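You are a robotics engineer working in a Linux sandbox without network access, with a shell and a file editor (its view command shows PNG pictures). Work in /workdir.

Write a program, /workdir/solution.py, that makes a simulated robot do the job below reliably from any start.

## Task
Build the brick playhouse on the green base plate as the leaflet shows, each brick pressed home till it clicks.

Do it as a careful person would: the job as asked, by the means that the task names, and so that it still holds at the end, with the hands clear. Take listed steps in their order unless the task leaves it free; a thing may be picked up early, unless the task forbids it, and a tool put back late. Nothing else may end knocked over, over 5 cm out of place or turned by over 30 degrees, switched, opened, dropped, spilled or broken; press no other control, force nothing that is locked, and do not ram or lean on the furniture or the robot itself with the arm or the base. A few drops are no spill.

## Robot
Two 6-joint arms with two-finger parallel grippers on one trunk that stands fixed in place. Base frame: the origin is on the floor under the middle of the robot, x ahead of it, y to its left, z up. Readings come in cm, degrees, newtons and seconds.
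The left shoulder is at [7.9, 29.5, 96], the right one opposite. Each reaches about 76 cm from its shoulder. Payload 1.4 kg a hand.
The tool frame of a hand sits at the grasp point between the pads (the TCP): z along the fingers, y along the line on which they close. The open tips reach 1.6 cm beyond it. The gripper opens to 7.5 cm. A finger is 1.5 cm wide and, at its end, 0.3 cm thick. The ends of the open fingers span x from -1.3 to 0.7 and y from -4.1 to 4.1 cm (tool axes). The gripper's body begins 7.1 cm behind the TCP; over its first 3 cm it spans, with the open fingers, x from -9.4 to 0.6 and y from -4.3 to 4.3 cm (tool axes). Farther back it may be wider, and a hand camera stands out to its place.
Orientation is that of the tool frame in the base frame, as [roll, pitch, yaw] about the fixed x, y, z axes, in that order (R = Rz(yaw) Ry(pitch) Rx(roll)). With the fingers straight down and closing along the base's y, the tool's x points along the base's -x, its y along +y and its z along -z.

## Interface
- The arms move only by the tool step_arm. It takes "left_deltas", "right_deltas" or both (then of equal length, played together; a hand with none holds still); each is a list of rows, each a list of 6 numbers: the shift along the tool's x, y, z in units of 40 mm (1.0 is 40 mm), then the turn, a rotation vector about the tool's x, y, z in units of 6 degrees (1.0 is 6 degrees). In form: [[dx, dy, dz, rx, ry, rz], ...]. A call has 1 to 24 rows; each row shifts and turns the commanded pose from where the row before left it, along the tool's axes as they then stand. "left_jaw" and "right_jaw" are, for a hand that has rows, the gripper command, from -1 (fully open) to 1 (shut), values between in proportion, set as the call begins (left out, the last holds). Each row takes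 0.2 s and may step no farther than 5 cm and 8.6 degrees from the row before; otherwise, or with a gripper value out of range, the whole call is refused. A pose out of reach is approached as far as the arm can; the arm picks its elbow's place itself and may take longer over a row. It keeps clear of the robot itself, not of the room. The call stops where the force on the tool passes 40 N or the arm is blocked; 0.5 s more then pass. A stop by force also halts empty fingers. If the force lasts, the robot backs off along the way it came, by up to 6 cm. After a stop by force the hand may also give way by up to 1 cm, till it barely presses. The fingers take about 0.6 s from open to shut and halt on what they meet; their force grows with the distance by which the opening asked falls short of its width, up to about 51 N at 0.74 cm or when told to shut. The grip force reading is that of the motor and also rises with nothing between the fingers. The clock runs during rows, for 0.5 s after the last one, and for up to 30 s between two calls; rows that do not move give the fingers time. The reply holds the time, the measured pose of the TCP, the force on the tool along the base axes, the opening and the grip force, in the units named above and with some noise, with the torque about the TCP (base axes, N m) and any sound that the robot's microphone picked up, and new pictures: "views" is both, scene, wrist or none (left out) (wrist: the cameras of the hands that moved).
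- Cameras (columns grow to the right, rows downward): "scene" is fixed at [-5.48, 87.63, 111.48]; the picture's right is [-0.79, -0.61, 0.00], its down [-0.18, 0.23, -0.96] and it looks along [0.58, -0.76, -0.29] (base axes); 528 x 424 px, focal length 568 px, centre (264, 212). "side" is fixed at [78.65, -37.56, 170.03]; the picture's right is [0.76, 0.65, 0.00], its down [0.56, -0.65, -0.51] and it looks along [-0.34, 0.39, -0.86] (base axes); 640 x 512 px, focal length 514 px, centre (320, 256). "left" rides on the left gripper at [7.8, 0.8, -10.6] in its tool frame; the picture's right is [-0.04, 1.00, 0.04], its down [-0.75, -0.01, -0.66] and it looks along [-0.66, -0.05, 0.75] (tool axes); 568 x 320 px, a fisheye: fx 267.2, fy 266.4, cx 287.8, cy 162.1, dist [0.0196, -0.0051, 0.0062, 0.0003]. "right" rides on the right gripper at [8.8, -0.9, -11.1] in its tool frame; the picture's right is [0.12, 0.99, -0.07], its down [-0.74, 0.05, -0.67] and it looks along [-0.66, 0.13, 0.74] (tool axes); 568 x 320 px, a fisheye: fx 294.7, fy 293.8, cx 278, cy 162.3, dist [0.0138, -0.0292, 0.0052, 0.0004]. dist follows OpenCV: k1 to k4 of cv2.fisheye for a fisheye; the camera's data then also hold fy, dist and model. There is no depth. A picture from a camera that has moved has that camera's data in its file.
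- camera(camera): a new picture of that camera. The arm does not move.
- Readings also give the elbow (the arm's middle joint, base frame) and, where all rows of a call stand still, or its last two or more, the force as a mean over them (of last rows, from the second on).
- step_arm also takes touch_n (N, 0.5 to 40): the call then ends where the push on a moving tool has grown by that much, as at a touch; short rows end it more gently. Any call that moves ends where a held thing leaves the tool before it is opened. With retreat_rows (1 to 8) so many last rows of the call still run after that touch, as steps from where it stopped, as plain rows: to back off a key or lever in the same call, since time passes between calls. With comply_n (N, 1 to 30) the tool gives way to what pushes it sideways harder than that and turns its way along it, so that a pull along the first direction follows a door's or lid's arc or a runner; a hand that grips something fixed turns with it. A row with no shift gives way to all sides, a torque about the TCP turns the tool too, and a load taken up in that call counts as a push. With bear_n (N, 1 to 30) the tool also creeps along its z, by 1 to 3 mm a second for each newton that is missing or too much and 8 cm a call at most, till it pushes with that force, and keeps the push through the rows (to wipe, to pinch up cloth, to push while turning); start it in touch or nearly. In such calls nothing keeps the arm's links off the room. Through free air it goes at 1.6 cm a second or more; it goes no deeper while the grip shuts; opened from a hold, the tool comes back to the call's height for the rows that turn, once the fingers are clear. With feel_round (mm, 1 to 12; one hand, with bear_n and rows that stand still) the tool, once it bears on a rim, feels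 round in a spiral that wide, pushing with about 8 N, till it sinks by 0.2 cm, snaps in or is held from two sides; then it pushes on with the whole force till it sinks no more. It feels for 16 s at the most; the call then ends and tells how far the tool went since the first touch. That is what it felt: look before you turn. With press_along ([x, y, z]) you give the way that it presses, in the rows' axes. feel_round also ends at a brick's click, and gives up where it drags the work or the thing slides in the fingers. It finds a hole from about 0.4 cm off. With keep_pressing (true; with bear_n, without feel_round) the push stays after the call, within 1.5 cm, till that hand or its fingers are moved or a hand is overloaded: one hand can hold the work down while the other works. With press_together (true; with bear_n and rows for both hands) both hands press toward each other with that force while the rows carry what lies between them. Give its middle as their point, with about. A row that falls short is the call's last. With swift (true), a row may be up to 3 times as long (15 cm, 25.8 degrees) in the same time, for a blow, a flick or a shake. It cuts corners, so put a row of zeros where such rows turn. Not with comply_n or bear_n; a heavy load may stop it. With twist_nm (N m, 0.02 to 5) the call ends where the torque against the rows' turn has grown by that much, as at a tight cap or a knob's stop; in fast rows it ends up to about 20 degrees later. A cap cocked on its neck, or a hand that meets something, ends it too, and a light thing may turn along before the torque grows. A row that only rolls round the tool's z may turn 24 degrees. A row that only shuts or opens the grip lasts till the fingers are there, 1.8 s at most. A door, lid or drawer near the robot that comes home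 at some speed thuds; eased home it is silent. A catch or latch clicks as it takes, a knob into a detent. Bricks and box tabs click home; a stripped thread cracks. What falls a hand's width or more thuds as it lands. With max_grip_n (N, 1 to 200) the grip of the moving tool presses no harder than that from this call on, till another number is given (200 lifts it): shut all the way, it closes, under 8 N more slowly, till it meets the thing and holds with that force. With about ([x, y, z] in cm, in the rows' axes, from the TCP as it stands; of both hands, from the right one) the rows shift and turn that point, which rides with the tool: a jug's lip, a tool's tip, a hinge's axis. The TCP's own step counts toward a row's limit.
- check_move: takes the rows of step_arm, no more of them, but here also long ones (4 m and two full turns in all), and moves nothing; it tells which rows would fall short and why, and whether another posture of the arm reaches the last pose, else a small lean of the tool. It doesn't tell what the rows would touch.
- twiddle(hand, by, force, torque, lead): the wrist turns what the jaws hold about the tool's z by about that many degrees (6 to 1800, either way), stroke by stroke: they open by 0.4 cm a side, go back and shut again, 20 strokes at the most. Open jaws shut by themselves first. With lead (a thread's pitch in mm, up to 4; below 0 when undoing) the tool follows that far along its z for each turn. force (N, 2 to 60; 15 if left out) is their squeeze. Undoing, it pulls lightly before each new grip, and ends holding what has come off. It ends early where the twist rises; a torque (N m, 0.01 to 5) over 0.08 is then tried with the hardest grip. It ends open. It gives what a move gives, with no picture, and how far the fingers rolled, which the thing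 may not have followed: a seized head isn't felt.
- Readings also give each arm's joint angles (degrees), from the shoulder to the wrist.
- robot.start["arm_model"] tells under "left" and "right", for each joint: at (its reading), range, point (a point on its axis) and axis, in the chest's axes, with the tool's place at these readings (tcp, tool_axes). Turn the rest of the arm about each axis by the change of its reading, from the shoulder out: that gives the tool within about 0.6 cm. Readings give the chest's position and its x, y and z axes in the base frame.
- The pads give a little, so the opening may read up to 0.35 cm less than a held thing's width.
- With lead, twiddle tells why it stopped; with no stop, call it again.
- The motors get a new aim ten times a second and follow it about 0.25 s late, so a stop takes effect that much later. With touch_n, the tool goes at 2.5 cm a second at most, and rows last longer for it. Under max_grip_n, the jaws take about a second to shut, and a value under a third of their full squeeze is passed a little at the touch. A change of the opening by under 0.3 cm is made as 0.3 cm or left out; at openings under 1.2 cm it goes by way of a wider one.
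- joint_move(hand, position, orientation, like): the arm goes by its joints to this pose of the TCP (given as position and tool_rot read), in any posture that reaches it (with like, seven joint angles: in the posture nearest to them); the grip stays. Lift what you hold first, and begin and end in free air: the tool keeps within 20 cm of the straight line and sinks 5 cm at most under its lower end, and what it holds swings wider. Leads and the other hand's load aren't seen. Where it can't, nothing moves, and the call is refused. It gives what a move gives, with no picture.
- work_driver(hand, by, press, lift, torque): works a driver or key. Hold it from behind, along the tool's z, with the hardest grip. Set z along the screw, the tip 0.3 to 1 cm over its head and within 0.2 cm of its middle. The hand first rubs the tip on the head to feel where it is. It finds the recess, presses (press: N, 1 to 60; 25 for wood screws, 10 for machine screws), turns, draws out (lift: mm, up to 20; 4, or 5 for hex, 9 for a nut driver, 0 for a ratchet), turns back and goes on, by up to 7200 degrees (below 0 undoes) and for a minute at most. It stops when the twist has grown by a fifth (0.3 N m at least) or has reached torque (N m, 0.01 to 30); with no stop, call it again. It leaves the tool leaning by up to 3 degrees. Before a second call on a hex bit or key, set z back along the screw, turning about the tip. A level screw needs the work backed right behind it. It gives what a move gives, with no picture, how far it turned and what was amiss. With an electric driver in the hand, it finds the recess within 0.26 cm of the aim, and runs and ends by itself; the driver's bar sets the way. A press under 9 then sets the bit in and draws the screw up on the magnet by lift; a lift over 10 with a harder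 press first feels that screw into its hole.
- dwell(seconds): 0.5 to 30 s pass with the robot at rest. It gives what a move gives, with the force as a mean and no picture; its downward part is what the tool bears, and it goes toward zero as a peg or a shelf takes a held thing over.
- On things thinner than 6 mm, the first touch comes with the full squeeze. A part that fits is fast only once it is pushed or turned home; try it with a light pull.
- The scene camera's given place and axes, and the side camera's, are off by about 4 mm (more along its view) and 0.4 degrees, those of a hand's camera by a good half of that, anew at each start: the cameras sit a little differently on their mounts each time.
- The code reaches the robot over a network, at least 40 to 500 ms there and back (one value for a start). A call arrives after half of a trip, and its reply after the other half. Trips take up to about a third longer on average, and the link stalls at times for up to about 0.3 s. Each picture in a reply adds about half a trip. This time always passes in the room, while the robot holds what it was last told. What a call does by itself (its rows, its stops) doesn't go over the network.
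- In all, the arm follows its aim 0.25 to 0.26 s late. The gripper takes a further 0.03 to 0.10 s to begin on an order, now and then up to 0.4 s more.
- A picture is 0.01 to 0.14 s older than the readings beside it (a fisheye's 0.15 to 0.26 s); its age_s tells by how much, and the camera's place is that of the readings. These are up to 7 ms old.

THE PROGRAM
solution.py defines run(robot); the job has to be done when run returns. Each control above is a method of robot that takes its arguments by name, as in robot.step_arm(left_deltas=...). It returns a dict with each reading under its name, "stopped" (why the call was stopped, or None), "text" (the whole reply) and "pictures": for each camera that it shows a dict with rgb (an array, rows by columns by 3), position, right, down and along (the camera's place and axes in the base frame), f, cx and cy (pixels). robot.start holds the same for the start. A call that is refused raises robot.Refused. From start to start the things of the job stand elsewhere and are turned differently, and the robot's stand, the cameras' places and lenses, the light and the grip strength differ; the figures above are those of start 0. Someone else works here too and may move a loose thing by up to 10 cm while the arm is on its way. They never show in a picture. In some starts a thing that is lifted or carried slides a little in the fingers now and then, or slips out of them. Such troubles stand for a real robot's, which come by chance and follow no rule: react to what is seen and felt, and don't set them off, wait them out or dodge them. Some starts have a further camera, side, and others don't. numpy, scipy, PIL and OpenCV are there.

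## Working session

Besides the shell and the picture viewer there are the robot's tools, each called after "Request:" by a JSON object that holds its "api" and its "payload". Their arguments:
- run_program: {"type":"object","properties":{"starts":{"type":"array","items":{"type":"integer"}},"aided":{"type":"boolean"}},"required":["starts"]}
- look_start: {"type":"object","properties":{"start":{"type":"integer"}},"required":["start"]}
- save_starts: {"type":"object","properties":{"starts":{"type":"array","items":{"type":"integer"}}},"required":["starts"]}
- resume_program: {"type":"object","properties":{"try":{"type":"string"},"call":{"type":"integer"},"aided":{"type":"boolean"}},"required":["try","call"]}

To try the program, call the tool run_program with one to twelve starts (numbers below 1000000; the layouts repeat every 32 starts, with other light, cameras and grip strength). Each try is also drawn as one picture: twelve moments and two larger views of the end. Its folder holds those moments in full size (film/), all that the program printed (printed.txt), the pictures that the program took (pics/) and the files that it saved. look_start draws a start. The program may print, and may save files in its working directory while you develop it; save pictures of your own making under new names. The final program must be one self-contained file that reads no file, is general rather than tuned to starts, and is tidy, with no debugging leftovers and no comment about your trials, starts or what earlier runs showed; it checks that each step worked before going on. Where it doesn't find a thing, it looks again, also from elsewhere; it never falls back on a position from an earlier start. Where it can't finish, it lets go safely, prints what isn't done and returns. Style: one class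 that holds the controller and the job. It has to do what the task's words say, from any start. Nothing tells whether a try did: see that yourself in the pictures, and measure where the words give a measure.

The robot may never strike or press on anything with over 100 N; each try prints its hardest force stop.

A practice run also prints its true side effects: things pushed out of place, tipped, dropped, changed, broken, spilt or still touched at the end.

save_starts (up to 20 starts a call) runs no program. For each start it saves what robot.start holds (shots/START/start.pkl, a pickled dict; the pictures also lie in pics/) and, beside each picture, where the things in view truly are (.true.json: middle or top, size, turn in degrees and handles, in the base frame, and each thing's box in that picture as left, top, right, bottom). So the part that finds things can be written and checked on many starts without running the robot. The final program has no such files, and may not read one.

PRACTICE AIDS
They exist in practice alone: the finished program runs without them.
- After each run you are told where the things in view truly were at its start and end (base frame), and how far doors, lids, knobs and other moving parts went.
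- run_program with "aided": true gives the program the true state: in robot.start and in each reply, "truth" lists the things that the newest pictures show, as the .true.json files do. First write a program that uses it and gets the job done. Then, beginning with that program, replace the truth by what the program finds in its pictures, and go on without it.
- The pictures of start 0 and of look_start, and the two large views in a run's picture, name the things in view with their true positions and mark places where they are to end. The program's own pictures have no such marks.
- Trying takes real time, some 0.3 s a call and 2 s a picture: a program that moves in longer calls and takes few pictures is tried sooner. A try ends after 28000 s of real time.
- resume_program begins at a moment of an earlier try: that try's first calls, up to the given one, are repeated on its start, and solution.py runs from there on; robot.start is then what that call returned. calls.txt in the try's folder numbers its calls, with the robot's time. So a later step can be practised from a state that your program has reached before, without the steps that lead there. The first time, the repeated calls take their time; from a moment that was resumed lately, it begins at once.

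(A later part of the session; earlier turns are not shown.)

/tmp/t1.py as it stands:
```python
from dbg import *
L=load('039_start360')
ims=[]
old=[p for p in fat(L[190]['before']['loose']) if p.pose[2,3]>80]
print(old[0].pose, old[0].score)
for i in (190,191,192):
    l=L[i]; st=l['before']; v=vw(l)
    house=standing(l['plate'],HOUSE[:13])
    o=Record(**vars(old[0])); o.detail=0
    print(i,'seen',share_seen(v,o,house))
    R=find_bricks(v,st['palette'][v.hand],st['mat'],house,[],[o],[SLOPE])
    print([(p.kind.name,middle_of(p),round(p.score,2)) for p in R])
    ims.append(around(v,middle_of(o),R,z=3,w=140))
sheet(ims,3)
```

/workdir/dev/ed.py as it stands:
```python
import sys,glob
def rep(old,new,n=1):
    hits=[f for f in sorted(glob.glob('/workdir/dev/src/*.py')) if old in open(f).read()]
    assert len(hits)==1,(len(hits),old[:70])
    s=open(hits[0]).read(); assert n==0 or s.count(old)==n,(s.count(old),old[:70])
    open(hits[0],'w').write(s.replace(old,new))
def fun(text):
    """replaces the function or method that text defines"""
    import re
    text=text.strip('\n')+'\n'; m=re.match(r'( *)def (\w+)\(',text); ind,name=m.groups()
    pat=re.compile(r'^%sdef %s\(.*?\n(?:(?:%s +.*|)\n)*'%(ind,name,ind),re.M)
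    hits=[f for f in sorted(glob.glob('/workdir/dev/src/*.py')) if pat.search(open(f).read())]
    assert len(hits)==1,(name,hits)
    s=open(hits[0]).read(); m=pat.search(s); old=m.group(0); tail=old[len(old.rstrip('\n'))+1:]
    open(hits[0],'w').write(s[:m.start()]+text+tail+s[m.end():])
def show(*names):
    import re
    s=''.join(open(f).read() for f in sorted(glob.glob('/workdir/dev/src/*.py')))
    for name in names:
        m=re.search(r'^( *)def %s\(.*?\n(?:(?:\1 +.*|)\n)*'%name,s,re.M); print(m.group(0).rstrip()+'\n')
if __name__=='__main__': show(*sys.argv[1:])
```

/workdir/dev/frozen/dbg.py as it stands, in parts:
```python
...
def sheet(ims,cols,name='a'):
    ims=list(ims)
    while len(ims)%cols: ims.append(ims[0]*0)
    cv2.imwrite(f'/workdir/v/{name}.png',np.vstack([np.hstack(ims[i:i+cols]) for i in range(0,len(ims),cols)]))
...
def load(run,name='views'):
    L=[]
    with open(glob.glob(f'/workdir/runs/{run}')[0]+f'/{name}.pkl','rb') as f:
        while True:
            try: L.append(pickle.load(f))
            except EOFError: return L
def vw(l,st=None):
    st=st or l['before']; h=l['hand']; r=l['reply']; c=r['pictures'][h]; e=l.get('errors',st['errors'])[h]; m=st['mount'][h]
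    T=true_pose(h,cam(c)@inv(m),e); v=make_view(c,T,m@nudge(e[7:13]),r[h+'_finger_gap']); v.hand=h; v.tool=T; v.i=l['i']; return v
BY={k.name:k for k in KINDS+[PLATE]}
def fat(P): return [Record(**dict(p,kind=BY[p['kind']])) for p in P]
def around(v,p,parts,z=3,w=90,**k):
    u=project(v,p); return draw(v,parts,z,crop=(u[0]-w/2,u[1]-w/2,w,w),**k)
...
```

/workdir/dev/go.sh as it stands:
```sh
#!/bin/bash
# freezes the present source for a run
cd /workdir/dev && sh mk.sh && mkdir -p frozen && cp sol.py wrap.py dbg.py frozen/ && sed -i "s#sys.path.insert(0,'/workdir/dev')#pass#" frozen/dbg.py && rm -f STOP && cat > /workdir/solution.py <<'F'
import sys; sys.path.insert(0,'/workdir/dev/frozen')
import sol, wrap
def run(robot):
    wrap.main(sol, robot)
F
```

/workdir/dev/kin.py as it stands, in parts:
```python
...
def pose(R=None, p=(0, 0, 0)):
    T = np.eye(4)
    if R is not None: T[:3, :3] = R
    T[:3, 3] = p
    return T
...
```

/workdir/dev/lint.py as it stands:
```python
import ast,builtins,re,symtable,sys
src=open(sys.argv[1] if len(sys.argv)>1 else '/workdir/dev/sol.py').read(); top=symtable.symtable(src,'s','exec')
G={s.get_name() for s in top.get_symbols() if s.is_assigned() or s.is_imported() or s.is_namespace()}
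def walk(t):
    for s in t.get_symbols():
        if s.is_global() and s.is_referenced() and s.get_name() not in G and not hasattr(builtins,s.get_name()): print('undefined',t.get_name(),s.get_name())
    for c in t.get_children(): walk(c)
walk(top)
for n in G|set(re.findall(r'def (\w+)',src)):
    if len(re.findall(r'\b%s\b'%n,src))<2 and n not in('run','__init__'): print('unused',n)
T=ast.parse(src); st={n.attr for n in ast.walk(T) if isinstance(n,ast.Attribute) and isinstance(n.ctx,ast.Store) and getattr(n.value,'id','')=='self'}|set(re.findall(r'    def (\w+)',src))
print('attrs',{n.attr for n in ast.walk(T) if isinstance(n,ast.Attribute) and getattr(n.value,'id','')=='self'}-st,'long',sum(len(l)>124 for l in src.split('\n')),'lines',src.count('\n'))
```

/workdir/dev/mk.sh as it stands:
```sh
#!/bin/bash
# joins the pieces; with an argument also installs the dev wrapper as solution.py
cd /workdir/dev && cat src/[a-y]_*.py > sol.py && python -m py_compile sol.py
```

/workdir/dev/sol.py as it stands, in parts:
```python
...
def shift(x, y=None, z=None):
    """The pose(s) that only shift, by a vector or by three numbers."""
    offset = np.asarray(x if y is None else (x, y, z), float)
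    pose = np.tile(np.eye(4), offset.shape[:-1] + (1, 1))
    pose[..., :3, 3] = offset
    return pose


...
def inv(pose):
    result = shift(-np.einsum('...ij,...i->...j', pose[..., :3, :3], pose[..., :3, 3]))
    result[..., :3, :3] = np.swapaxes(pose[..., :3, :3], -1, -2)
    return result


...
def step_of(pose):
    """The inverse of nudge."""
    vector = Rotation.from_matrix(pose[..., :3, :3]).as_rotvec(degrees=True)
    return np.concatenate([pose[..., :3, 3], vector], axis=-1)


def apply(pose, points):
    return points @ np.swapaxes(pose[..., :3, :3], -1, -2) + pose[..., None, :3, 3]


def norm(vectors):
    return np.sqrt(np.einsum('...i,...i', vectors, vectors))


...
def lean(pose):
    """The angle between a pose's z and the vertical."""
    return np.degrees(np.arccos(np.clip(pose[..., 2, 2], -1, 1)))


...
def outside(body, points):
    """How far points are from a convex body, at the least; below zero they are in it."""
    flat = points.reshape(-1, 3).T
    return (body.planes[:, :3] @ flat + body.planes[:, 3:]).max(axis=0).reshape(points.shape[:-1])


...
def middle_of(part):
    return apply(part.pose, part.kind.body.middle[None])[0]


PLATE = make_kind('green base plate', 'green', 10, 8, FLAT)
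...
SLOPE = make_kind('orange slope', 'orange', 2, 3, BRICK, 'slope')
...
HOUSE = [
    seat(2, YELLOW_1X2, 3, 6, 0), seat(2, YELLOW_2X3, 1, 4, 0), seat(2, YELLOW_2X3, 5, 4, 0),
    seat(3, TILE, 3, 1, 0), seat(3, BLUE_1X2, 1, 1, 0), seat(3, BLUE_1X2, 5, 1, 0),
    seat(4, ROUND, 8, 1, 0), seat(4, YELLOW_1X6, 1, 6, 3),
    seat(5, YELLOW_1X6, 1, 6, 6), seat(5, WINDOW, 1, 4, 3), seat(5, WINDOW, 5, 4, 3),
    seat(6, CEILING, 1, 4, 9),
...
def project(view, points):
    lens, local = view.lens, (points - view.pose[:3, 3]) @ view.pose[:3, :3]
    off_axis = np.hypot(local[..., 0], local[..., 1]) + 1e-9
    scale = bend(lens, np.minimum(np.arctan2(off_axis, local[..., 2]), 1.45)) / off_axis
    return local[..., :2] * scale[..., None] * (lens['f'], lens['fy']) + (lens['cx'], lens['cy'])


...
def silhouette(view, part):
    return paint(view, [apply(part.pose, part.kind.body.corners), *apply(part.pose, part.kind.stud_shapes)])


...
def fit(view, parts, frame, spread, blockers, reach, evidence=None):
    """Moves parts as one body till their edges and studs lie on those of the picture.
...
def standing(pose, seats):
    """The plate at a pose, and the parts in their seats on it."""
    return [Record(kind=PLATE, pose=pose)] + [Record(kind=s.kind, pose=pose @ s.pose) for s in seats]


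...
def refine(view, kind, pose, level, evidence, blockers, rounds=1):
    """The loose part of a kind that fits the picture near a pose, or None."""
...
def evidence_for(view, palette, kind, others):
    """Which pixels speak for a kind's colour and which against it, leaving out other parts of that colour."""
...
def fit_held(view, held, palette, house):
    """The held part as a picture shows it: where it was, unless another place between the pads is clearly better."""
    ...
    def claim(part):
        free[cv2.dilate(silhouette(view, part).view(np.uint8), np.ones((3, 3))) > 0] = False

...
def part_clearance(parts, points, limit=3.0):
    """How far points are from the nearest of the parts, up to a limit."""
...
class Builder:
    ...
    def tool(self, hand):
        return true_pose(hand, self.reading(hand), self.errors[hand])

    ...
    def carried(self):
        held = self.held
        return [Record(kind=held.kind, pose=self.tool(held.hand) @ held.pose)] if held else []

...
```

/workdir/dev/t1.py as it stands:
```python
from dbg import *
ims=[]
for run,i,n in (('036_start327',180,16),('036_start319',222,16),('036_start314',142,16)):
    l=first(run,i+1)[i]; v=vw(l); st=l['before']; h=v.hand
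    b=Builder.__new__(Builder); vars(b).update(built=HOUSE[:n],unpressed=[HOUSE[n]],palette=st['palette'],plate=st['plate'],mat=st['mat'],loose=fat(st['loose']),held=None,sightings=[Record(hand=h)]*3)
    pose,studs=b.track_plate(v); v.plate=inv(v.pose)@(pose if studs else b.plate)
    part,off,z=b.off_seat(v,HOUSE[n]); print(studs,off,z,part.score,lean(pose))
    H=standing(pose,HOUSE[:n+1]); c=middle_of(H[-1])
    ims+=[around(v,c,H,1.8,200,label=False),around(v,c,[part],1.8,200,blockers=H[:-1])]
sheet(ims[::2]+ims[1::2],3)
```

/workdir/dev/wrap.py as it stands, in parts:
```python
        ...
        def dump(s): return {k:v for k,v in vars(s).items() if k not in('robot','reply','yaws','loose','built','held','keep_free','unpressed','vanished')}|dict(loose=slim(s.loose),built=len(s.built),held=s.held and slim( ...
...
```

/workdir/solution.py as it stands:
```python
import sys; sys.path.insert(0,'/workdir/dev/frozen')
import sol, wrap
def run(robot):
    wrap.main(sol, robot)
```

View /workdir/v/a.png

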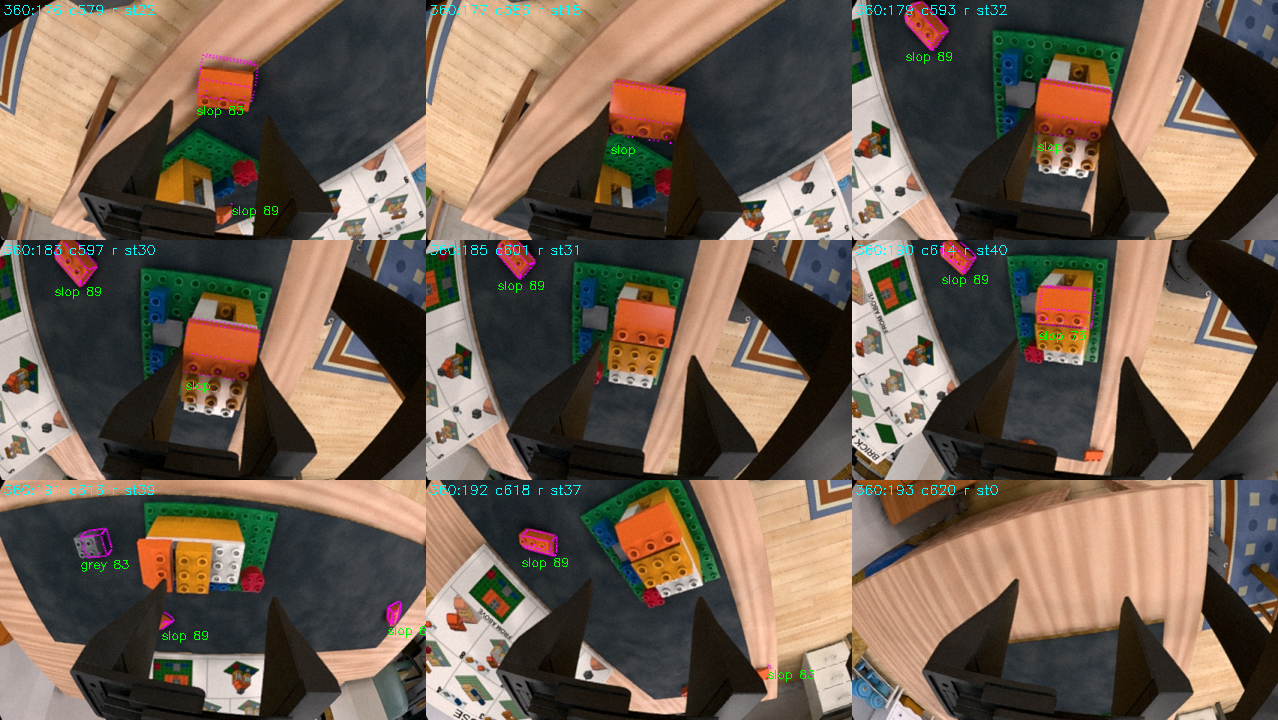

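```bash
cd /workdir/dev; grep -c "shutting" sol.py; PYTHONPATH=$PYTHONPATH:/workdir/dev python /tmp/t1.py
```

```text
4
[[ 0.07 -1.   -0.02 41.25]
 [ 0.99  0.07 -0.07 -6.87]
 [ 0.07 -0.02  1.   83.14]
 [ 0.    0.    0.    1.  ]] 0.75
190 seen 1.0
[('orange slope', array([ 58.68, -11.16,  76.57]), np.float64(0.85))]
191 seen 0.751937984496124
[]
192 seen 0.875968992248062
[('orange slope', array([ 58.35, -11.78,  76.78]), np.float64(0.84)), ('orange slope', array([41.36, -7.29, 84.02]), np.float64(0.71))]
```

View /workdir/v/a.png

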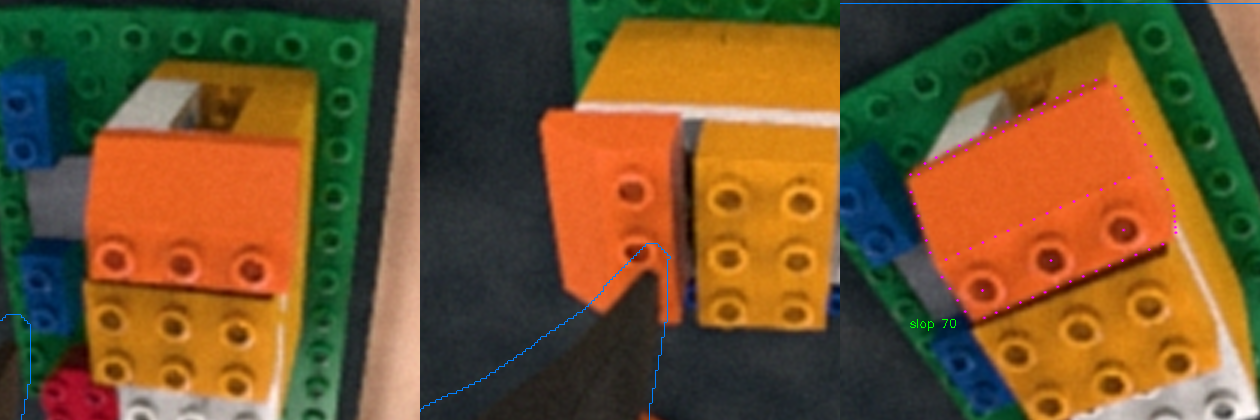

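```bash
cd /workdir/dev; cat > /tmp/t2.py <<'EOF'
import sys; sys.path.insert(0,'/workdir/dev')
from dbg import *
L=load('039_start360')
ims=[]
old=[p for p in fat(L[190]['before']['loose']) if p.pose[2,3]>80]
J=sol.judge
def judge2(view,part,result,evidence):
    inside=silhouette(view,part); own=evidence[inside]
    s=J(view,part,result,evidence)
    print('   judge %.2f outline %.2f inner %.2f studs %s filled %.2f'%(s,result.outline.mean(),result.inner.mean(),result.studs,(own>0).sum()/((own!=0).sum()+1)),part.pose[:3,3],'lean %.1f'%lean(part.pose)); return s
sol.judge=judge2
for i in (190,191,192):
    l=L[i]; st=l['before']; v=vw(l)
    house=standing(l['plate'],HOUSE[:13]); pal=st['palette'][v.hand]
    print(i,pal.yellow)
    ev=evidence_for(v,pal,SLOPE,house[1:])
    for level in (True,False):
        p=refine(v,SLOPE,old[0].pose,level,ev,house,2); print(level,p and p.score)
    ims.append(around(v,middle_of(old[0]),[p],z=3,w=140))
    u=project(v,middle_of(old[0])).astype(int); e=cv2.copyMakeBorder(((ev+1)*127).astype('u1'),70,70,70,70,0)[u[1]:u[1]+140,u[0]:u[0]+140]
    ims.append(cv2.resize(np.dstack([e]*3),None,fx=3,fy=3))
sheet(ims[::2]+ims[1::2],3)
EOF
python /tmp/t2.py; grep -n "^SURE" src/*.py; python ed.py find survey
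```

```text
190 0.0049999999999999906
   judge 0.64 outline 0.67 inner 0.27 studs [0.6  0.26 0.04] filled 0.91 [41.41 -7.1  83.67] lean 5.6
True 0.603359390818372
   judge 0.68 outline 0.60 inner 0.29 studs [0.5  0.78 0.58] filled 0.92 [41.39 -7.04 83.61] lean 8.0
False 0.6700286877293239
191 0.0049999999999999906
   judge 0.78 outline 0.74 inner 0.43 studs [0.84] filled 0.88 [41.55 -7.45 82.99] lean 1.3
True 0.7035602134668267
   judge 0.82 outline 0.83 inner 0.19 studs [0.87 0.85] filled 0.90 [41.66 -7.53 82.81] lean 0.9
False 0.8142882929747556
192 0.0049999999999999906
   judge 0.77 outline 0.66 inner 0.30 studs [0.81 0.87 0.85] filled 0.97 [41.38 -7.27 83.07] lean 1.9
True 0.7032944211167771
   judge 0.60 outline 0.54 inner 0.23 studs [0.44 0.88 0.2 ] filled 0.85 [40.47 -7.56 84.59] lean 12.0
False 0.5498689683660547
src/k_moves.py:7:SURE = 0.72                                      # the score above which a brick is taken as found
    def find(self, kind):
        """The loose bricks of a kind, after a search if any are missing."""
        for looks in range(30):
            if looks % 6 == 5:
                self.doubts = []
            likely = self.sure(kind, max(SURE - 0.03 * looks, 0.55 - 0.002 * looks))
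            if len(likely) >= (self.needed().count(kind.name) if looks < 3 else 1):
                return likely
            self.look_further([kind])
        raise LookupError(f'no {kind.name} is to be found')

    def survey(self):
        """Learns the arms' errors from the plate, then maps the mat and the bricks on and round it."""
        views = [self.find_plate()]
        self.mat = Record(pose=shift(self.plate[:3, 3]), half=np.array([7, 70]))
        for hand in (views[0].hand, OTHER[views[0].hand]):
            for distance, yaw in ((28, 0), (22, 75), (20, 0), (22, -75), (30, -30), (25, 40), (33, 10), (25, -50)):
                if sum(sighting.hand == hand for sighting in self.sightings) < 5:
                    views.append(self.look_at(self.plate[:3, 3], distance, yaw, hand))
        side = SIDE[views[-1].hand]
        for x, y in ((-0.8, 0.35), (-0.8, 0.9), (0.4, 0.85), (-0.8, -0.35), (-0.8, -0.9), (0.4, -0.85)):
            self.map_mat(views)
            views.append(self.look_at((self.mat.pose @ shift(*(self.mat.half * (x, y * side)), 0))[:3, 3], 27))
        self.map_mat(views)
        depth, width = self.mat.half
        places = grid(np.arange(-depth - 5, depth, 2), np.arange(-width - 12, width + 12, 2), [1])
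        self.area, self.searched = apply(self.mat.pose, places), np.zeros(len(places))
        self.palette = {hand: palette_of([view for view in views if view.hand == hand], self.mat) for hand in SIDE}
        for view in views[::-1]:
            self.scan(view)
        for _ in range(10):
            if not any(self.missing(kind) for kind in KINDS):
                break
            self.look_further(KINDS)
        return True
```

View /workdir/v/a.png

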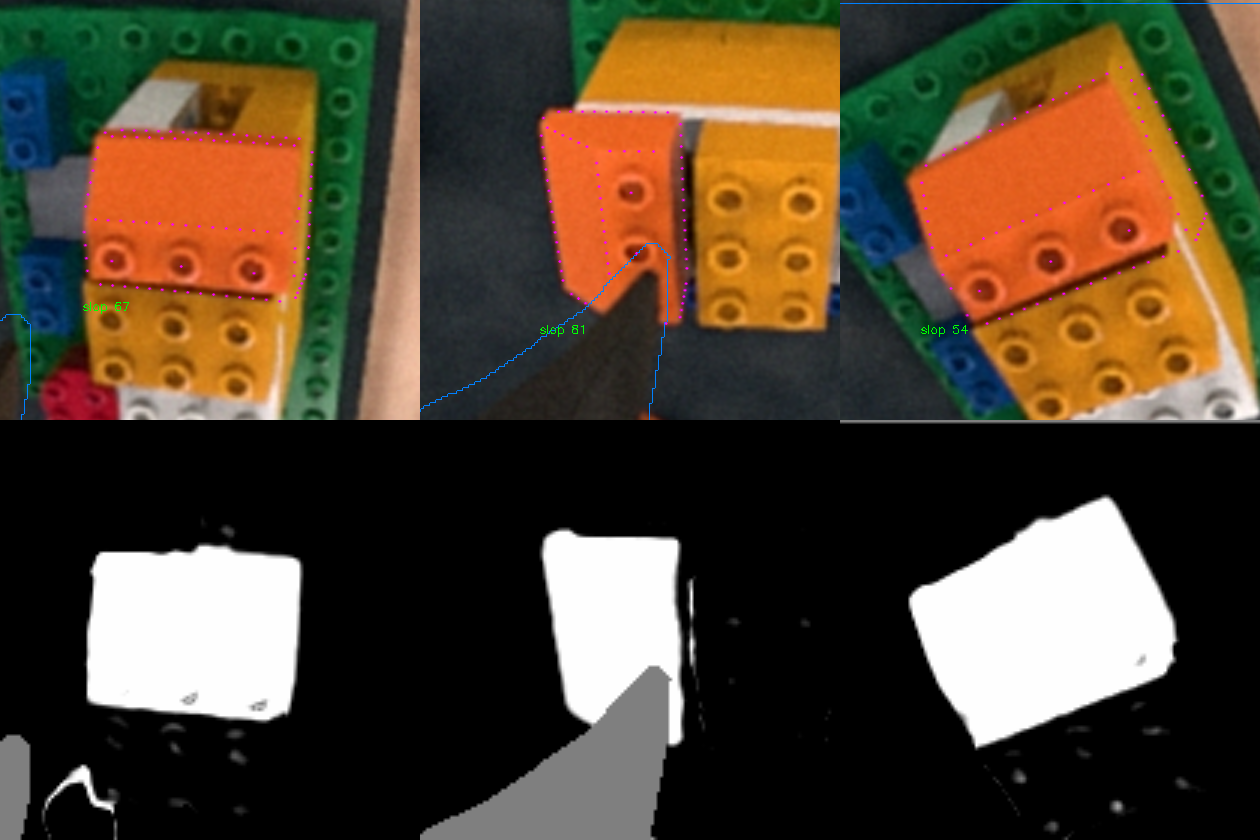

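```bash
cd /workdir/dev; sed -i 's/p=refine(v,SLOPE,old\[0\].pose,level,ev,house,2)/p=refine(v,SLOPE,up(.3)@l["plate"]@HOUSE[13].pose,level,ev,house,2)/; s/for level in (True,False)/for level in (True,)/; s/for i in (190,191,192)/for i in (189,190,191)/' /tmp/t2.py; python /tmp/t2.py; python ed.py look_further sticks lift lower sight_house fit; grep -n "off_seat" src/*.py
```

```text
189 0.0049999999999999906
   judge 0.72 outline 0.56 inner 0.45 studs [0.88 0.88 0.82] filled 0.93 [41.23 -6.88 83.05] lean 1.7
True 0.7070498951163331
190 0.0049999999999999906
   judge 0.60 outline 0.67 inner 0.39 studs [0.17 0.06 0.02] filled 0.91 [41.43 -7.12 83.57] lean 2.3
True 0.5302340627418007
191 0.0049999999999999906
   judge 0.82 outline 0.83 inner 0.19 studs [0.87 0.85] filled 0.90 [41.66 -7.53 82.81] lean 0.7
True 0.8141200637488797
    def look_further(self, kinds):
        """Takes one more look: at a doubtful brick like those kinds, or else where least has been seen."""
        colours = {kind.colour for kind in kinds}
        doubtful = [part for part in self.loose if part.kind.colour in colours and not any(
            part is other for other in self.sure(part.kind))]
        if not any(self.look_closer(part) for part in sorted(doubtful, key=lambda part: -part.score)):
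            closeness = np.exp(-0.5 * (norm(self.area - self.area[:, None]) / 4) ** 2)
            least = (closeness @ np.sqrt(self.searched) / closeness.sum(axis=1)).argmin()
            self.searched += 0.3 * closeness[least]
            self.scan(self.look_at(self.area[least], 24, next(self.yaws)))

    def sticks(self):
        """Whether the house comes along as the held brick is lifted a little; if so, it is set down again."""
        hand = self.held.hand
        before = self.picture(hand, loaded=True)
        self.rise(hand, 1.5)
        view = self.picture(hand, loaded=True)
        pose, studs = fit_house(view, [view.pose @ before.plate], self.built, self.carried(), [0.3])
        if not studs or norm((pose - view.pose @ before.plate)[:3, 3]) > 0.4:
            return False
        self.plate = before.pose @ before.plate
        self.push(hand, before.tool, self.held.pose[:3, 3], -5 * Z, stride=0.6)
        return True

    def lift(self):
        self.rise(self.held.hand, 3)
        self.check_grip(self.picture(self.held.hand))

    def lower(self, hand, part, goal):
        """Brings the open fingers down round a part; where height matters, they first feel for the ground.

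        To close on a brick's studs and hollow underside, they have to stay on the ground.
        """
        corners = apply(part.pose, part.kind.body.corners)[:, 2]
        spare = apply(goal @ up(self.longer.get(hand, 0)), FINGER_RIM)[:, 2].min() - np.sort(corners)[:4].mean()
        if not askew(part) and (spare < 0.3 or spare < 0.9 and part.level and hand not in self.longer):
            self.push(hand, up(-spare - 0.4) @ goal, TIP * Z, -3.5 * Z, stride=0.8, pause=1)
            early = self.tool(hand)[2, 3] - goal[2, 3] + spare
            if -0.9 < early < 0.55:
                goal = up(early) @ goal
                self.longer[hand] = self.longer.get(hand, 0) + early
            if spare < 0.3 and abs(goal[:3, 1] @ part.pose[:3, 2]) > 0.7:
                self.settle(hand, up(-spare - 0.1) @ goal, 0.3, 0.3)
                return
            self.follow(hand, [goal], stride=1)
        else:
            self.follow(hand, [self.leading(hand, goal)], stride=0.8)
        self.settle(hand, goal, 0.25, 0.08 if spare < 0.3 else 0.2)

    def sight_house(self, view):
        """The plate's pose in a picture that has to show it."""
        if not view.plate_studs:
            self.plate_lost = True
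            raise RuntimeError('the base plate is not where it was')
        return view.pose @ view.plate

def fit(view, parts, frame, spread, blockers, reach, evidence=None):
    """Moves parts as one body till their edges and studs lie on those of the picture.

    spread tells how far the six numbers of that motion, in frame, are in doubt. Gives the motion
    and how well outlines, inner edges and studs agree afterwards, or None if too little is in sight.
    """
    features = [visible_features(view, part, [p for p in (*parts, *blockers) if p is not part])
                for part in parts]
    points, along, outline, studs = (np.concatenate(column) for column in zip(*features))
    if len(points) + len(studs) < 10:
        return None
    model, count = np.vstack([points, studs]), len(points)
    scale, step = np.median(pixels_per_cm(view, model)), np.zeros(6)
    prior = np.diag(1 / np.square(spread))
    for window in np.geomspace(max(reach * scale, 2.5), 1.5, 4 + int(2 * reach)):
        motions = frame @ nudge(step + 0.01 * np.eye(7, 6)) @ inv(frame)
        moved = apply(motions, model)
        pixels = project(view, moved)
        slopes = np.moveaxis(pixels[:6] - pixels[6], 0, -1) / 0.01
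        normal, distance, edge_strength = find_edges(view, moved[6, :count], along @ motions[6, :3, :3].T,
                                                     outline, evidence, window)
        offset, stud_strength = find_studs(view, moved[6, count:], (motions[6] @ parts[0].pose)[:3, :2].T,
                                           np.clip(window / scale, 0.15, 0.55))
        trust = np.where(outline, 1, 0.5 if window < 2 else 0.15) * edge_strength ** 2
        trust = np.concatenate([trust, np.repeat(stud_strength ** 2, 2) * (4 if window / scale < 0.6 else 0)])
        matrix = np.vstack([np.einsum('ni,nij->nj', normal, slopes[:count]), slopes[count:].reshape(-1, 6)])
        wanted = np.concatenate([distance, offset.ravel()]) + matrix @ step
        for tolerance in (window, window / 2, window / 4, window / 4):
            weighted = matrix.T * trust / (1 + ((wanted - matrix @ step) / tolerance) ** 2) / 0.5 ** 2
            step = np.linalg.solve(weighted @ matrix + prior, weighted @ wanted)
    misses = wanted - matrix @ step
    edges = edge_strength * np.exp(-0.5 * (misses[:count] / 0.7) ** 2)
    stud_misses = norm(misses[count:].reshape(-1, 2)) / max(0.9, scale / 16)
    return Record(motion=frame @ nudge(step) @ inv(frame), step=step, outline=edges[outline], inner=edges[~outline],
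                  studs=stud_strength * np.exp(-0.5 * stud_misses ** 2))

src/o_build.py:170:    def off_seat(self, view, place):
src/o_build.py:194:        part, off, height = self.off_seat(view, place)
```

View /workdir/v/a.png

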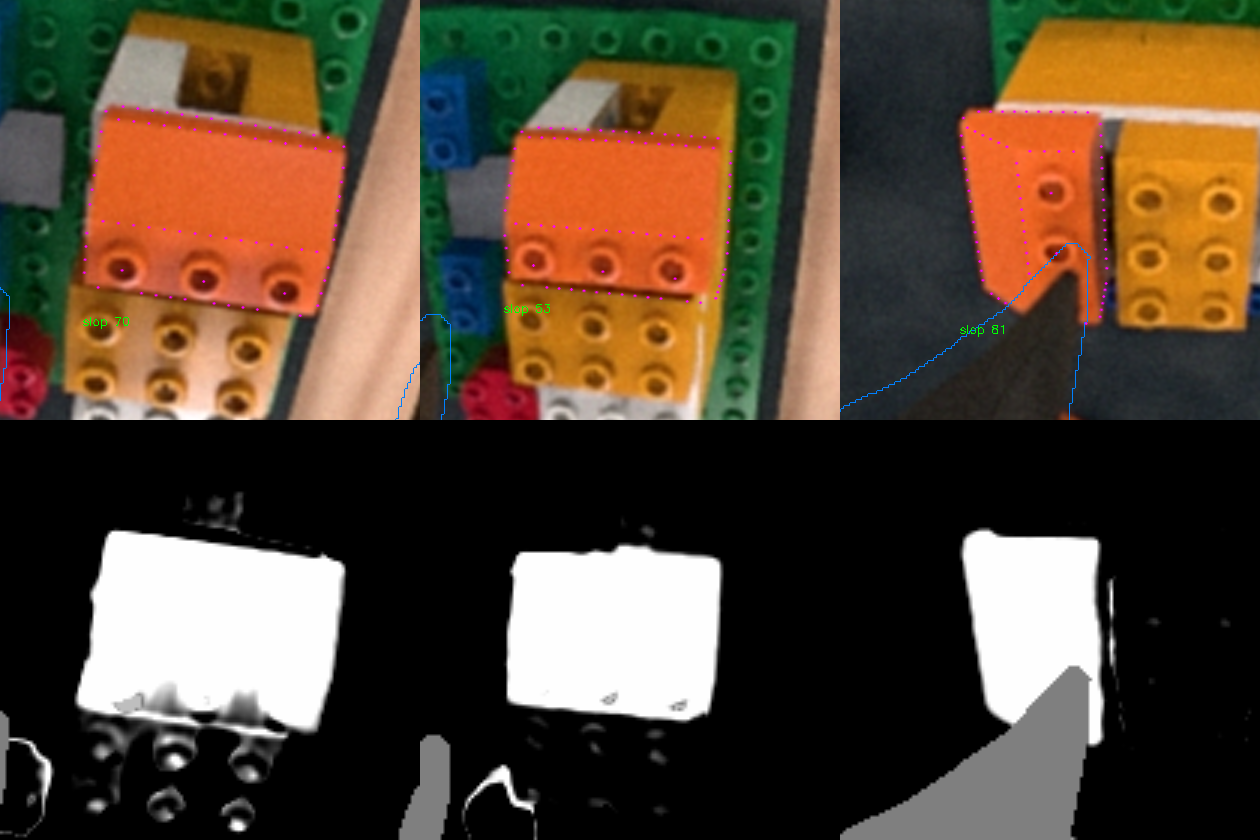

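```bash
cd /workdir/dev; cat > /tmp/e3.py <<'EOF'
import sys; sys.path.insert(0,'/workdir/dev')
from ed import rep, fun
rep("""            own = free | view.open & silhouette(view, old) if seen > 0.8 else free     # it may hide some of the house
            new = refine(view, old.kind, old.pose, old.level, colours[old.kind.colour] * own, fixed + kept, 2)
""","""            if old.score > SURE and lies_over(old, house[0].pose):
                new = refine_on_house(view, palette, old, fixed + kept)
            else:
                new = refine(view, old.kind, old.pose, old.level, colours[old.kind.colour] * free, fixed + kept, 2)
""")
rep('''def find_bricks(view, palette, mat, house, carried, known, kinds):
    """The loose parts as they are after this picture: the known ones checked, and new ones added."""
''','''def lies_over(part, plate):
    return outside(PLATE.body, apply(inv(plate), middle_of(part)[None]) * (1, 1, 0))[0] < 0.5


def refine_on_house(view, palette, part, blockers):
    """A loose part on the house as a new picture shows it, allowing for the house's edges that disturb the fit."""
    evidence = evidence_for(view, palette, part.kind, blockers[1:])
    found = [refine(view, part.kind, shift(0.3 * way) @ part.pose, part.level, evidence, blockers, 2)
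             for way in (0 * X, X, Y, -X, -Y)]
    best = max(filter(None, found), key=lambda other: other.score, default=None)
    if best:
        best.score += 0.12
    return best


def find_bricks(view, palette, mat, house, carried, known, kinds, missing):
    """The loose parts as they are after this picture: the known ones checked, and new ones added.

    The kinds that are missing are also looked for on top of the house.
    """
''')
rep("""        claim(part)
    for old in sorted(known""","""        claim(part)
    for kind in missing:
        free |= ndimage.binary_opening(evidence_for(view, palette, kind, fixed[1:]) > 0.5, np.ones((9, 9)))
    for old in sorted(known""")
rep("""        self.loose = find_bricks(view, self.palette[view.hand], self.mat, house, self.carried(), self.loose, kinds)
""","""        self.loose = find_bricks(view, self.palette[view.hand], self.mat, house, self.carried(), self.loose, kinds,
                                 list(filter(self.missing, kinds)))
""")
rep("""        on_plate = [part for part in parts if part_clearance(self.house()[:1], middle_of(part) * (1, 1, 0)
                                                             + self.plate[2, 3] * Z) < 0.5]
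""","""        on_plate = [part for part in parts if lies_over(part, self.plate)]
""")
rep("SURE = 0.72                                      # the score above which a brick is taken as found\n","")
rep("""finding loose bricks

def tones""","""finding loose bricks

SURE = 0.72                                      # the score above which a brick is taken as found


def tones""")
EOF
python /tmp/e3.py && sh mk.sh && python lint.py
cat > /tmp/t1.py <<'EOF'
import sys; sys.path.insert(0,'/workdir/dev')
from dbg import *
L=load('039_start360')
ims=[]
old=[p for p in fat(L[190]['before']['loose']) if p.pose[2,3]>80]
for known in (1,0):
  for i in (190,191,192):
    l=L[i]; st=l['before']; v=vw(l)
    house=standing(l['plate'],HOUSE[:13])
    o=Record(**vars(old[0])); o.detail=0
    R=find_bricks(v,st['palette'][v.hand],st['mat'],house,[],[o]*known,[SLOPE],[SLOPE]*(1-known))
    print(i,known,[(p.kind.name,middle_of(p),round(p.score,2),round(lean(p.pose))) for p in R])
    ims.append(around(v,middle_of(o),R,z=3,w=140))
sheet(ims,3)
EOF
python /tmp/t1.py
```

```text
attrs set() long 0 lines 2215
190 1 [('orange slope', array([ 58.68, -11.16,  76.57]), np.float64(0.85), 1), ('orange slope', array([41.41, -7.2 , 84.62]), np.float64(0.73), 6)]
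191 1 [('orange slope', array([41.55, -7.47, 83.92]), np.float64(0.83), 1)]
192 1 [('orange slope', array([ 58.35, -11.78,  76.78]), np.float64(0.84), 1), ('orange slope', array([41.36, -7.29, 84.02]), np.float64(0.82), 2)]
190 0 [('orange slope', array([ 58.68, -11.16,  76.57]), np.float64(0.85), 1), ('orange slope', array([41.44, -7.17, 84.58]), np.float64(0.69), 8)]
191 0 []
192 0 [('orange slope', array([ 58.35, -11.78,  76.78]), np.float64(0.84), 1), ('orange slope', array([40.44, -7.62, 85.74]), np.float64(0.67), 151)]
```

View /workdir/v/a.png

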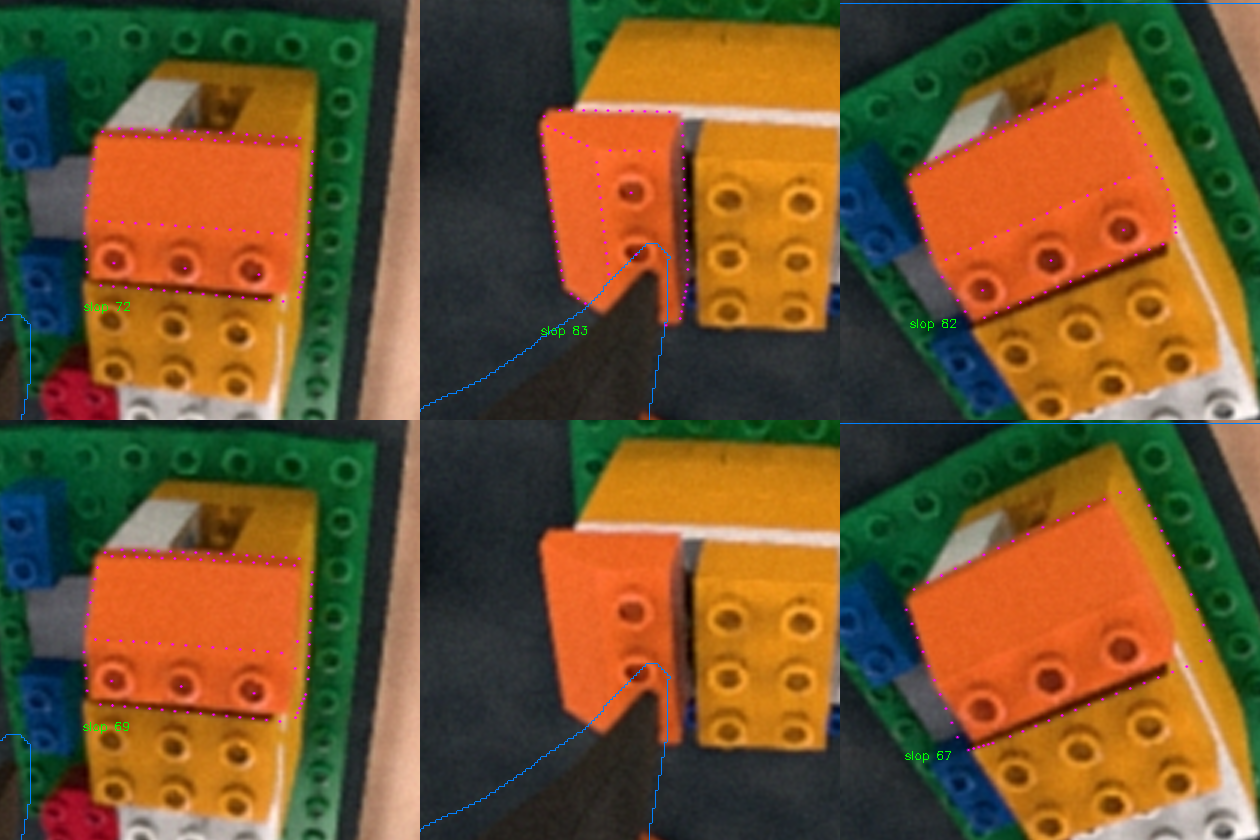

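```bash
cd /workdir/dev; python ed.py find_edges askew best_grip alike
```

```text
def find_edges(view, points, along, outline, evidence, reach):
    """Across each edge point, the best change of colour: its direction, distance in pixels and strength.

    On an outline, a change is preferred that has the part's colour on its inner side only.
    """
    pixels = project(view, points)
    tangent = unit(project(view, points + 0.05 * along) - pixels)
    outward = tangent[:, ::-1] * (1, -1)
    steps = np.arange(-np.ceil(2 * reach) - 4, np.ceil(2 * reach) + 5) / 2
    lines = pixels[:, None] + steps[:, None] * outward[:, None]
    colours = sum(sample(view.rgb, lines[:, 2:-2] + aside * tangent[:, None]) for aside in (-1, 0, 1)) / 3
    change = norm(colours[:, 2:] - colours[:, :-2])
    before, at, after = change[:, :-2], change[:, 1:-1], change[:, 2:]
    strength = at / (at + 2 + 0.035 * norm(colours[:, 2:-2])) * ((at >= before) & (at >= after))
    liking = strength ** 3 * np.exp(-0.5 * (steps[4:-4] / reach) ** 2)
    if evidence is not None:
        own = sample(evidence, lines)
        ending = (own[:, :-8] - own[:, 8:]) / 2
        liking *= np.where(outline[:, None], 3 ** ending, 3 ** -np.abs(ending))
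    best = np.arange(len(at)), liking.argmax(axis=1)
    distance = steps[4:-4][best[1]] + peak_shift(before[best], at[best], after[best]) / 2
    return outward, distance, strength[best]

def askew(part):
    return np.abs(part.pose[2, :3]).max() < np.cos(np.radians(5))

    def best_grip(self, part, onward=None, last=None):
        """The best way to pick a part up, given what each grip costs from there on; last is kept if nearly as good.

        Where no grip is in reach, the fingers may come at another slant, or at a skew and turn the part as they close.
        """
        grips, options = GRIPS[part.kind.name], []
        others = [other for other in self.house() + self.loose if other is not part]
        tips = apply(part.pose @ grips.poses, TIP * Z[None])[:, 0]
        for skew, pitch, hand in itertools.product((0, 20, -20, 40, -40), (0, 5.6), SIDE):
            if options and hand == 'left' and min(option.cost for option in options) < DEAD_END / 3 + (skew / 8) ** 2:
                break
            pitched = part.pose @ grips.poses @ up(TIP) @ turn(Y, pitch) @ up(-TIP)
            poses = shift(tips) @ turn(Z, skew) @ shift(-tips) @ pitched
            spans = (grips.widths + 2 * abs(np.sin(np.radians(skew)))) / np.cos(np.radians(skew))
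            costs = np.maximum(self.costs(hand, poses), self.costs(hand, up(3) @ poses)) + grips.costs + (skew / 8) ** 2
            costs += NEVER * ((grips.widths == PINCH) & (skew != 0))
            costs += flat_view(poses) * (1 if part.level else 3) + (onward[hand] if onward else 0)
            room, usable = np.zeros(len(costs)), costs < NEVER
            room[usable] = elbow_room(ground_under(self.mat, part), others, poses[usable], spans[usable])
            costs += tightness(room) - (alike(last.pose, poses) if last and last.hand == hand else 0)
            index = costs.argmin()
            options.append(Record(hand=hand, cost=costs[index], width=grips.widths[index], span=spans[index],
                                  room=room[index], pose=poses[index] @ up(-self.longer.get(hand, 0))))
        return min(options, key=lambda option: option.cost)

def alike(pose, others):
    """Which of the others are within a finger's width and about 8 degrees of a pose."""
    difference = (others - pose)[..., :3, :]
    return (norm(difference[..., 3]) < 1.5) & (norm(norm(difference[..., :3])) < 0.2)
```

```bash
cd /workdir/dev; cat > /tmp/t3.py <<'EOF'
import sys; sys.path.insert(0,'/workdir/dev')
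from dbg import *
cv2.setNumThreads(1)
E=sol.evidence_for
runs=sorted(glob.glob('/workdir/runs/03[89]_*'))[int(sys.argv[1])::2]
out=[]
for r in runs:
    r=r.split('/')[-1]
    L=load(r); cur={}
    for l in L:
        st=l['before']; h=st['held']
        if not h or h['hand']!=l['hand']: cur={}; continue
        if BY[h['kind']].colour!='orange' : continue
        v=vw(l); held=fat([h])[0]
        if norm((v.tool@held.pose-l['plate'])[:2,3])>8: cur={}; continue
        house=standing(l['plate'],HOUSE[:st['built']]); row=[]
        for f in (1,2):
            sol.evidence_for=lambda *a: f*E(*a)
            H=cur.setdefault(f,Record(**vars(held)))
            p=H.pose; g=fit_held(v,H,st['palette'][v.hand],house)
            d=step_of(inv(shift(p[:3,3]))@g.pose@inv(p)@shift(p[:3,3]))
            H.pose,H.doubt,H.score=g.pose,.08,max(g.score,.75)
            row+=[g.score,d[4],norm(d[:3])]
        out.append((r,l['i'],*row))
pickle.dump(out,open('/tmp/o%s.pkl'%sys.argv[1],'wb'))
EOF
(python /tmp/t3.py 0 & python /tmp/t3.py 1; wait); python - <<'EOF'
import pickle,numpy as np
O=pickle.load(open('/tmp/o0.pkl','rb'))+pickle.load(open('/tmp/o1.pkl','rb'))
A=np.array([o[2:] for o in O]); print(len(A))
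for k in (0,3): print('score %.3f'%A[:,k].mean(),'pitch jumps',(abs(A[:,k+1])>1.5).sum(),(abs(A[:,k+1])>.7).sum(),'shift>.1',(A[:,k+2]>.1).sum())
for o in O:
    if abs(o[2]-o[5])>.04: print(o[:2],np.round(o[2:],2))
EOF
```

```text
386
score 0.712 pitch jumps 20 28 shift>.1 17
score 0.710 pitch jumps 21 29 shift>.1 17
('039_start358', 146) [ 0.78 -0.04  0.01  0.71  0.06  0.02]
('038_start369', 164) [0.65 3.24 0.05 0.6  3.86 0.08]
('039_start353', 171) [ 0.65 -0.21  0.02  0.71 -0.1   0.04]
('039_start357', 182) [ 0.49 -0.03  0.01  0.39 -0.4   0.  ]
('039_start361', 154) [ 0.77 -3.57  0.16  0.69 -0.01  0.09]
('039_start361', 155) [ 0.78 -0.    0.02  0.69  0.09  0.24]
('039_start361', 156) [0.76 0.01 0.01 0.69 0.03 0.02]
('039_start361', 157) [0.79 0.11 0.01 0.72 0.11 0.03]
('039_start361', 158) [0.8  0.07 0.01 0.73 0.01 0.  ]
```

```bash
cd /workdir/dev; cat > /tmp/e4.py <<'EOF'
import sys; sys.path.insert(0,'/workdir/dev')
from ed import rep, fun
rep("    evidence = evidence_for(view, palette, part.kind, blockers[1:])\n","    evidence = 2.5 * evidence_for(view, palette, part.kind, blockers[1:])\n")
EOF
python /tmp/e4.py && sh mk.sh && python lint.py && python /tmp/t1.py; ls ../runs/039_start360/state5[6-9]* ../runs/039_start370/state*; cat resume.txt
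```

```text
attrs set() long 0 lines 2215
190 1 [('orange slope', array([ 58.68, -11.16,  76.57]), np.float64(0.85), 1), ('orange slope', array([41.41, -7.19, 84.61]), np.float64(0.72), 6)]
191 1 [('orange slope', array([41.55, -7.47, 83.92]), np.float64(0.83), 1)]
192 1 [('orange slope', array([ 58.35, -11.78,  76.78]), np.float64(0.84), 1), ('orange slope', array([41.36, -7.29, 84.02]), np.float64(0.83), 2)]
190 0 [('orange slope', array([ 58.68, -11.16,  76.57]), np.float64(0.85), 1), ('orange slope', array([41.44, -7.17, 84.58]), np.float64(0.69), 8)]
191 0 []
192 0 [('orange slope', array([ 58.35, -11.78,  76.78]), np.float64(0.84), 1), ('orange slope', array([40.44, -7.62, 85.74]), np.float64(0.67), 151)]
../runs/039_start360/state563.pkl
../runs/039_start360/state575.pkl
../runs/039_start360/state586.pkl
../runs/039_start370/state.pkl
../runs/039_start370/state0.pkl
../runs/039_start370/state102.pkl
../runs/039_start370/state2.pkl
../runs/039_start370/state43.pkl
/workdir/dev/state214.pkl 1
```

```bash
cd /workdir/dev; sed -i 's/evidence = 2.5 \* evidence_for/evidence = evidence_for/' src/e_bricks.py; printf '/workdir/runs/039_start360/state586.pkl 1\n/workdir/runs/039_start370/state43.pkl 0\n' > resume.txt; cd ..; sh dev/go.sh; grep -c "2.5 \* evidence_for" dev/sol.py
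```

```text
0
```

Request:
{"api": "resume_program", "payload": {"try": "039_start370", "call": 43, "aided": true}}

```text
start 370: the program ran to its end; ended at 286 s after 84 calls; force stops 0; side effects: none; picture: runs/040_start370/film.png
truly, at the start (base frame, cm): green base plate middle [58.4, 15.5, 74.6], turned -86.0 degrees; yellow two-by-three brick middle [35.1, 45.3, 74.8], turned 75.0 degrees; yellow two-by-three brick middle [38.2, 3.7, 75.2], turned 103.0 degrees; yellow one-by-two brick middle [46.8, 66.7, 74.3], turned -177.0 degrees; grey two-by-two building tile middle [53.7, -26.1, 73.5], turned 179.0 degrees; blue one-by-two brick middle [51.0, 57.4, 75.2], turned 30.0 degrees; blue one-by-two brick middle [34.3, 36.2, 74.3], turned 130.0 degrees; yellow one-by-six brick middle [36.3, -25.1, 75.0], turned -86.0 degrees; red round brick middle [45.4, 33.3, 75.2], turned 180.0 degrees; yellow one-by-six brick middle [43.1, 0.8, 75.2], turned 68.0 degrees; white one-by-two window frame middle [35.6, 54.6, 75.3], turned -33.0 degrees; white one-by-two window frame middle [44.1, 13.2, 76.2], turned 13.0 degrees; white three-by-six building plate middle [39.0, 26.5, 74.6], turned -47.0 degrees; yellow two-by-three brick middle [49.8, 41.9, 75.2], turned 170.0 degrees; orange two-by-three sloped brick middle [55.2, 45.3, 75.2], turned -147.0 degrees; orange two-by-three sloped brick middle [53.7, -9.7, 75.2], turned 170.0 degrees
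truly, at the end (base frame, cm): green base plate middle [47.4, 6.9, 74.6], turned -107.0 degrees; yellow two-by-three brick middle [35.1, 45.3, 74.8], turned 75.0 degrees; yellow two-by-three brick middle [39.9, -10.1, 75.2], turned 110.0 degrees; yellow one-by-two brick middle [46.8, 66.7, 74.3], turned -177.0 degrees; grey two-by-two building tile middle [53.7, -26.1, 73.5], turned 179.0 degrees; blue one-by-two brick middle [51.0, 57.4, 75.2], turned 30.0 degrees; blue one-by-two brick middle [34.3, 36.2, 74.3], turned 130.0 degrees; yellow one-by-six brick middle [36.4, -25.1, 75.0], turned -86.0 degrees; red round brick middle [50.1, 25.6, 75.2], turned -175.0 degrees; yellow one-by-six brick middle [40.4, 39.5, 75.2], turned 100.0 degrees; white one-by-two window frame middle [35.6, 54.6, 75.3], turned -33.0 degrees; white one-by-two window frame middle [41.0, 57.3, 76.2], turned -162.0 degrees; white three-by-six building plate middle [39.0, 26.5, 74.6], turned -47.0 degrees; yellow two-by-three brick middle [49.7, 41.9, 75.2], turned 170.0 degrees; orange two-by-three sloped brick middle [55.2, 45.3, 75.2], turned -147.0 degrees; orange two-by-three sloped brick middle [53.7, -9.7, 75.2], turned 170.0 degrees
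built 0
```

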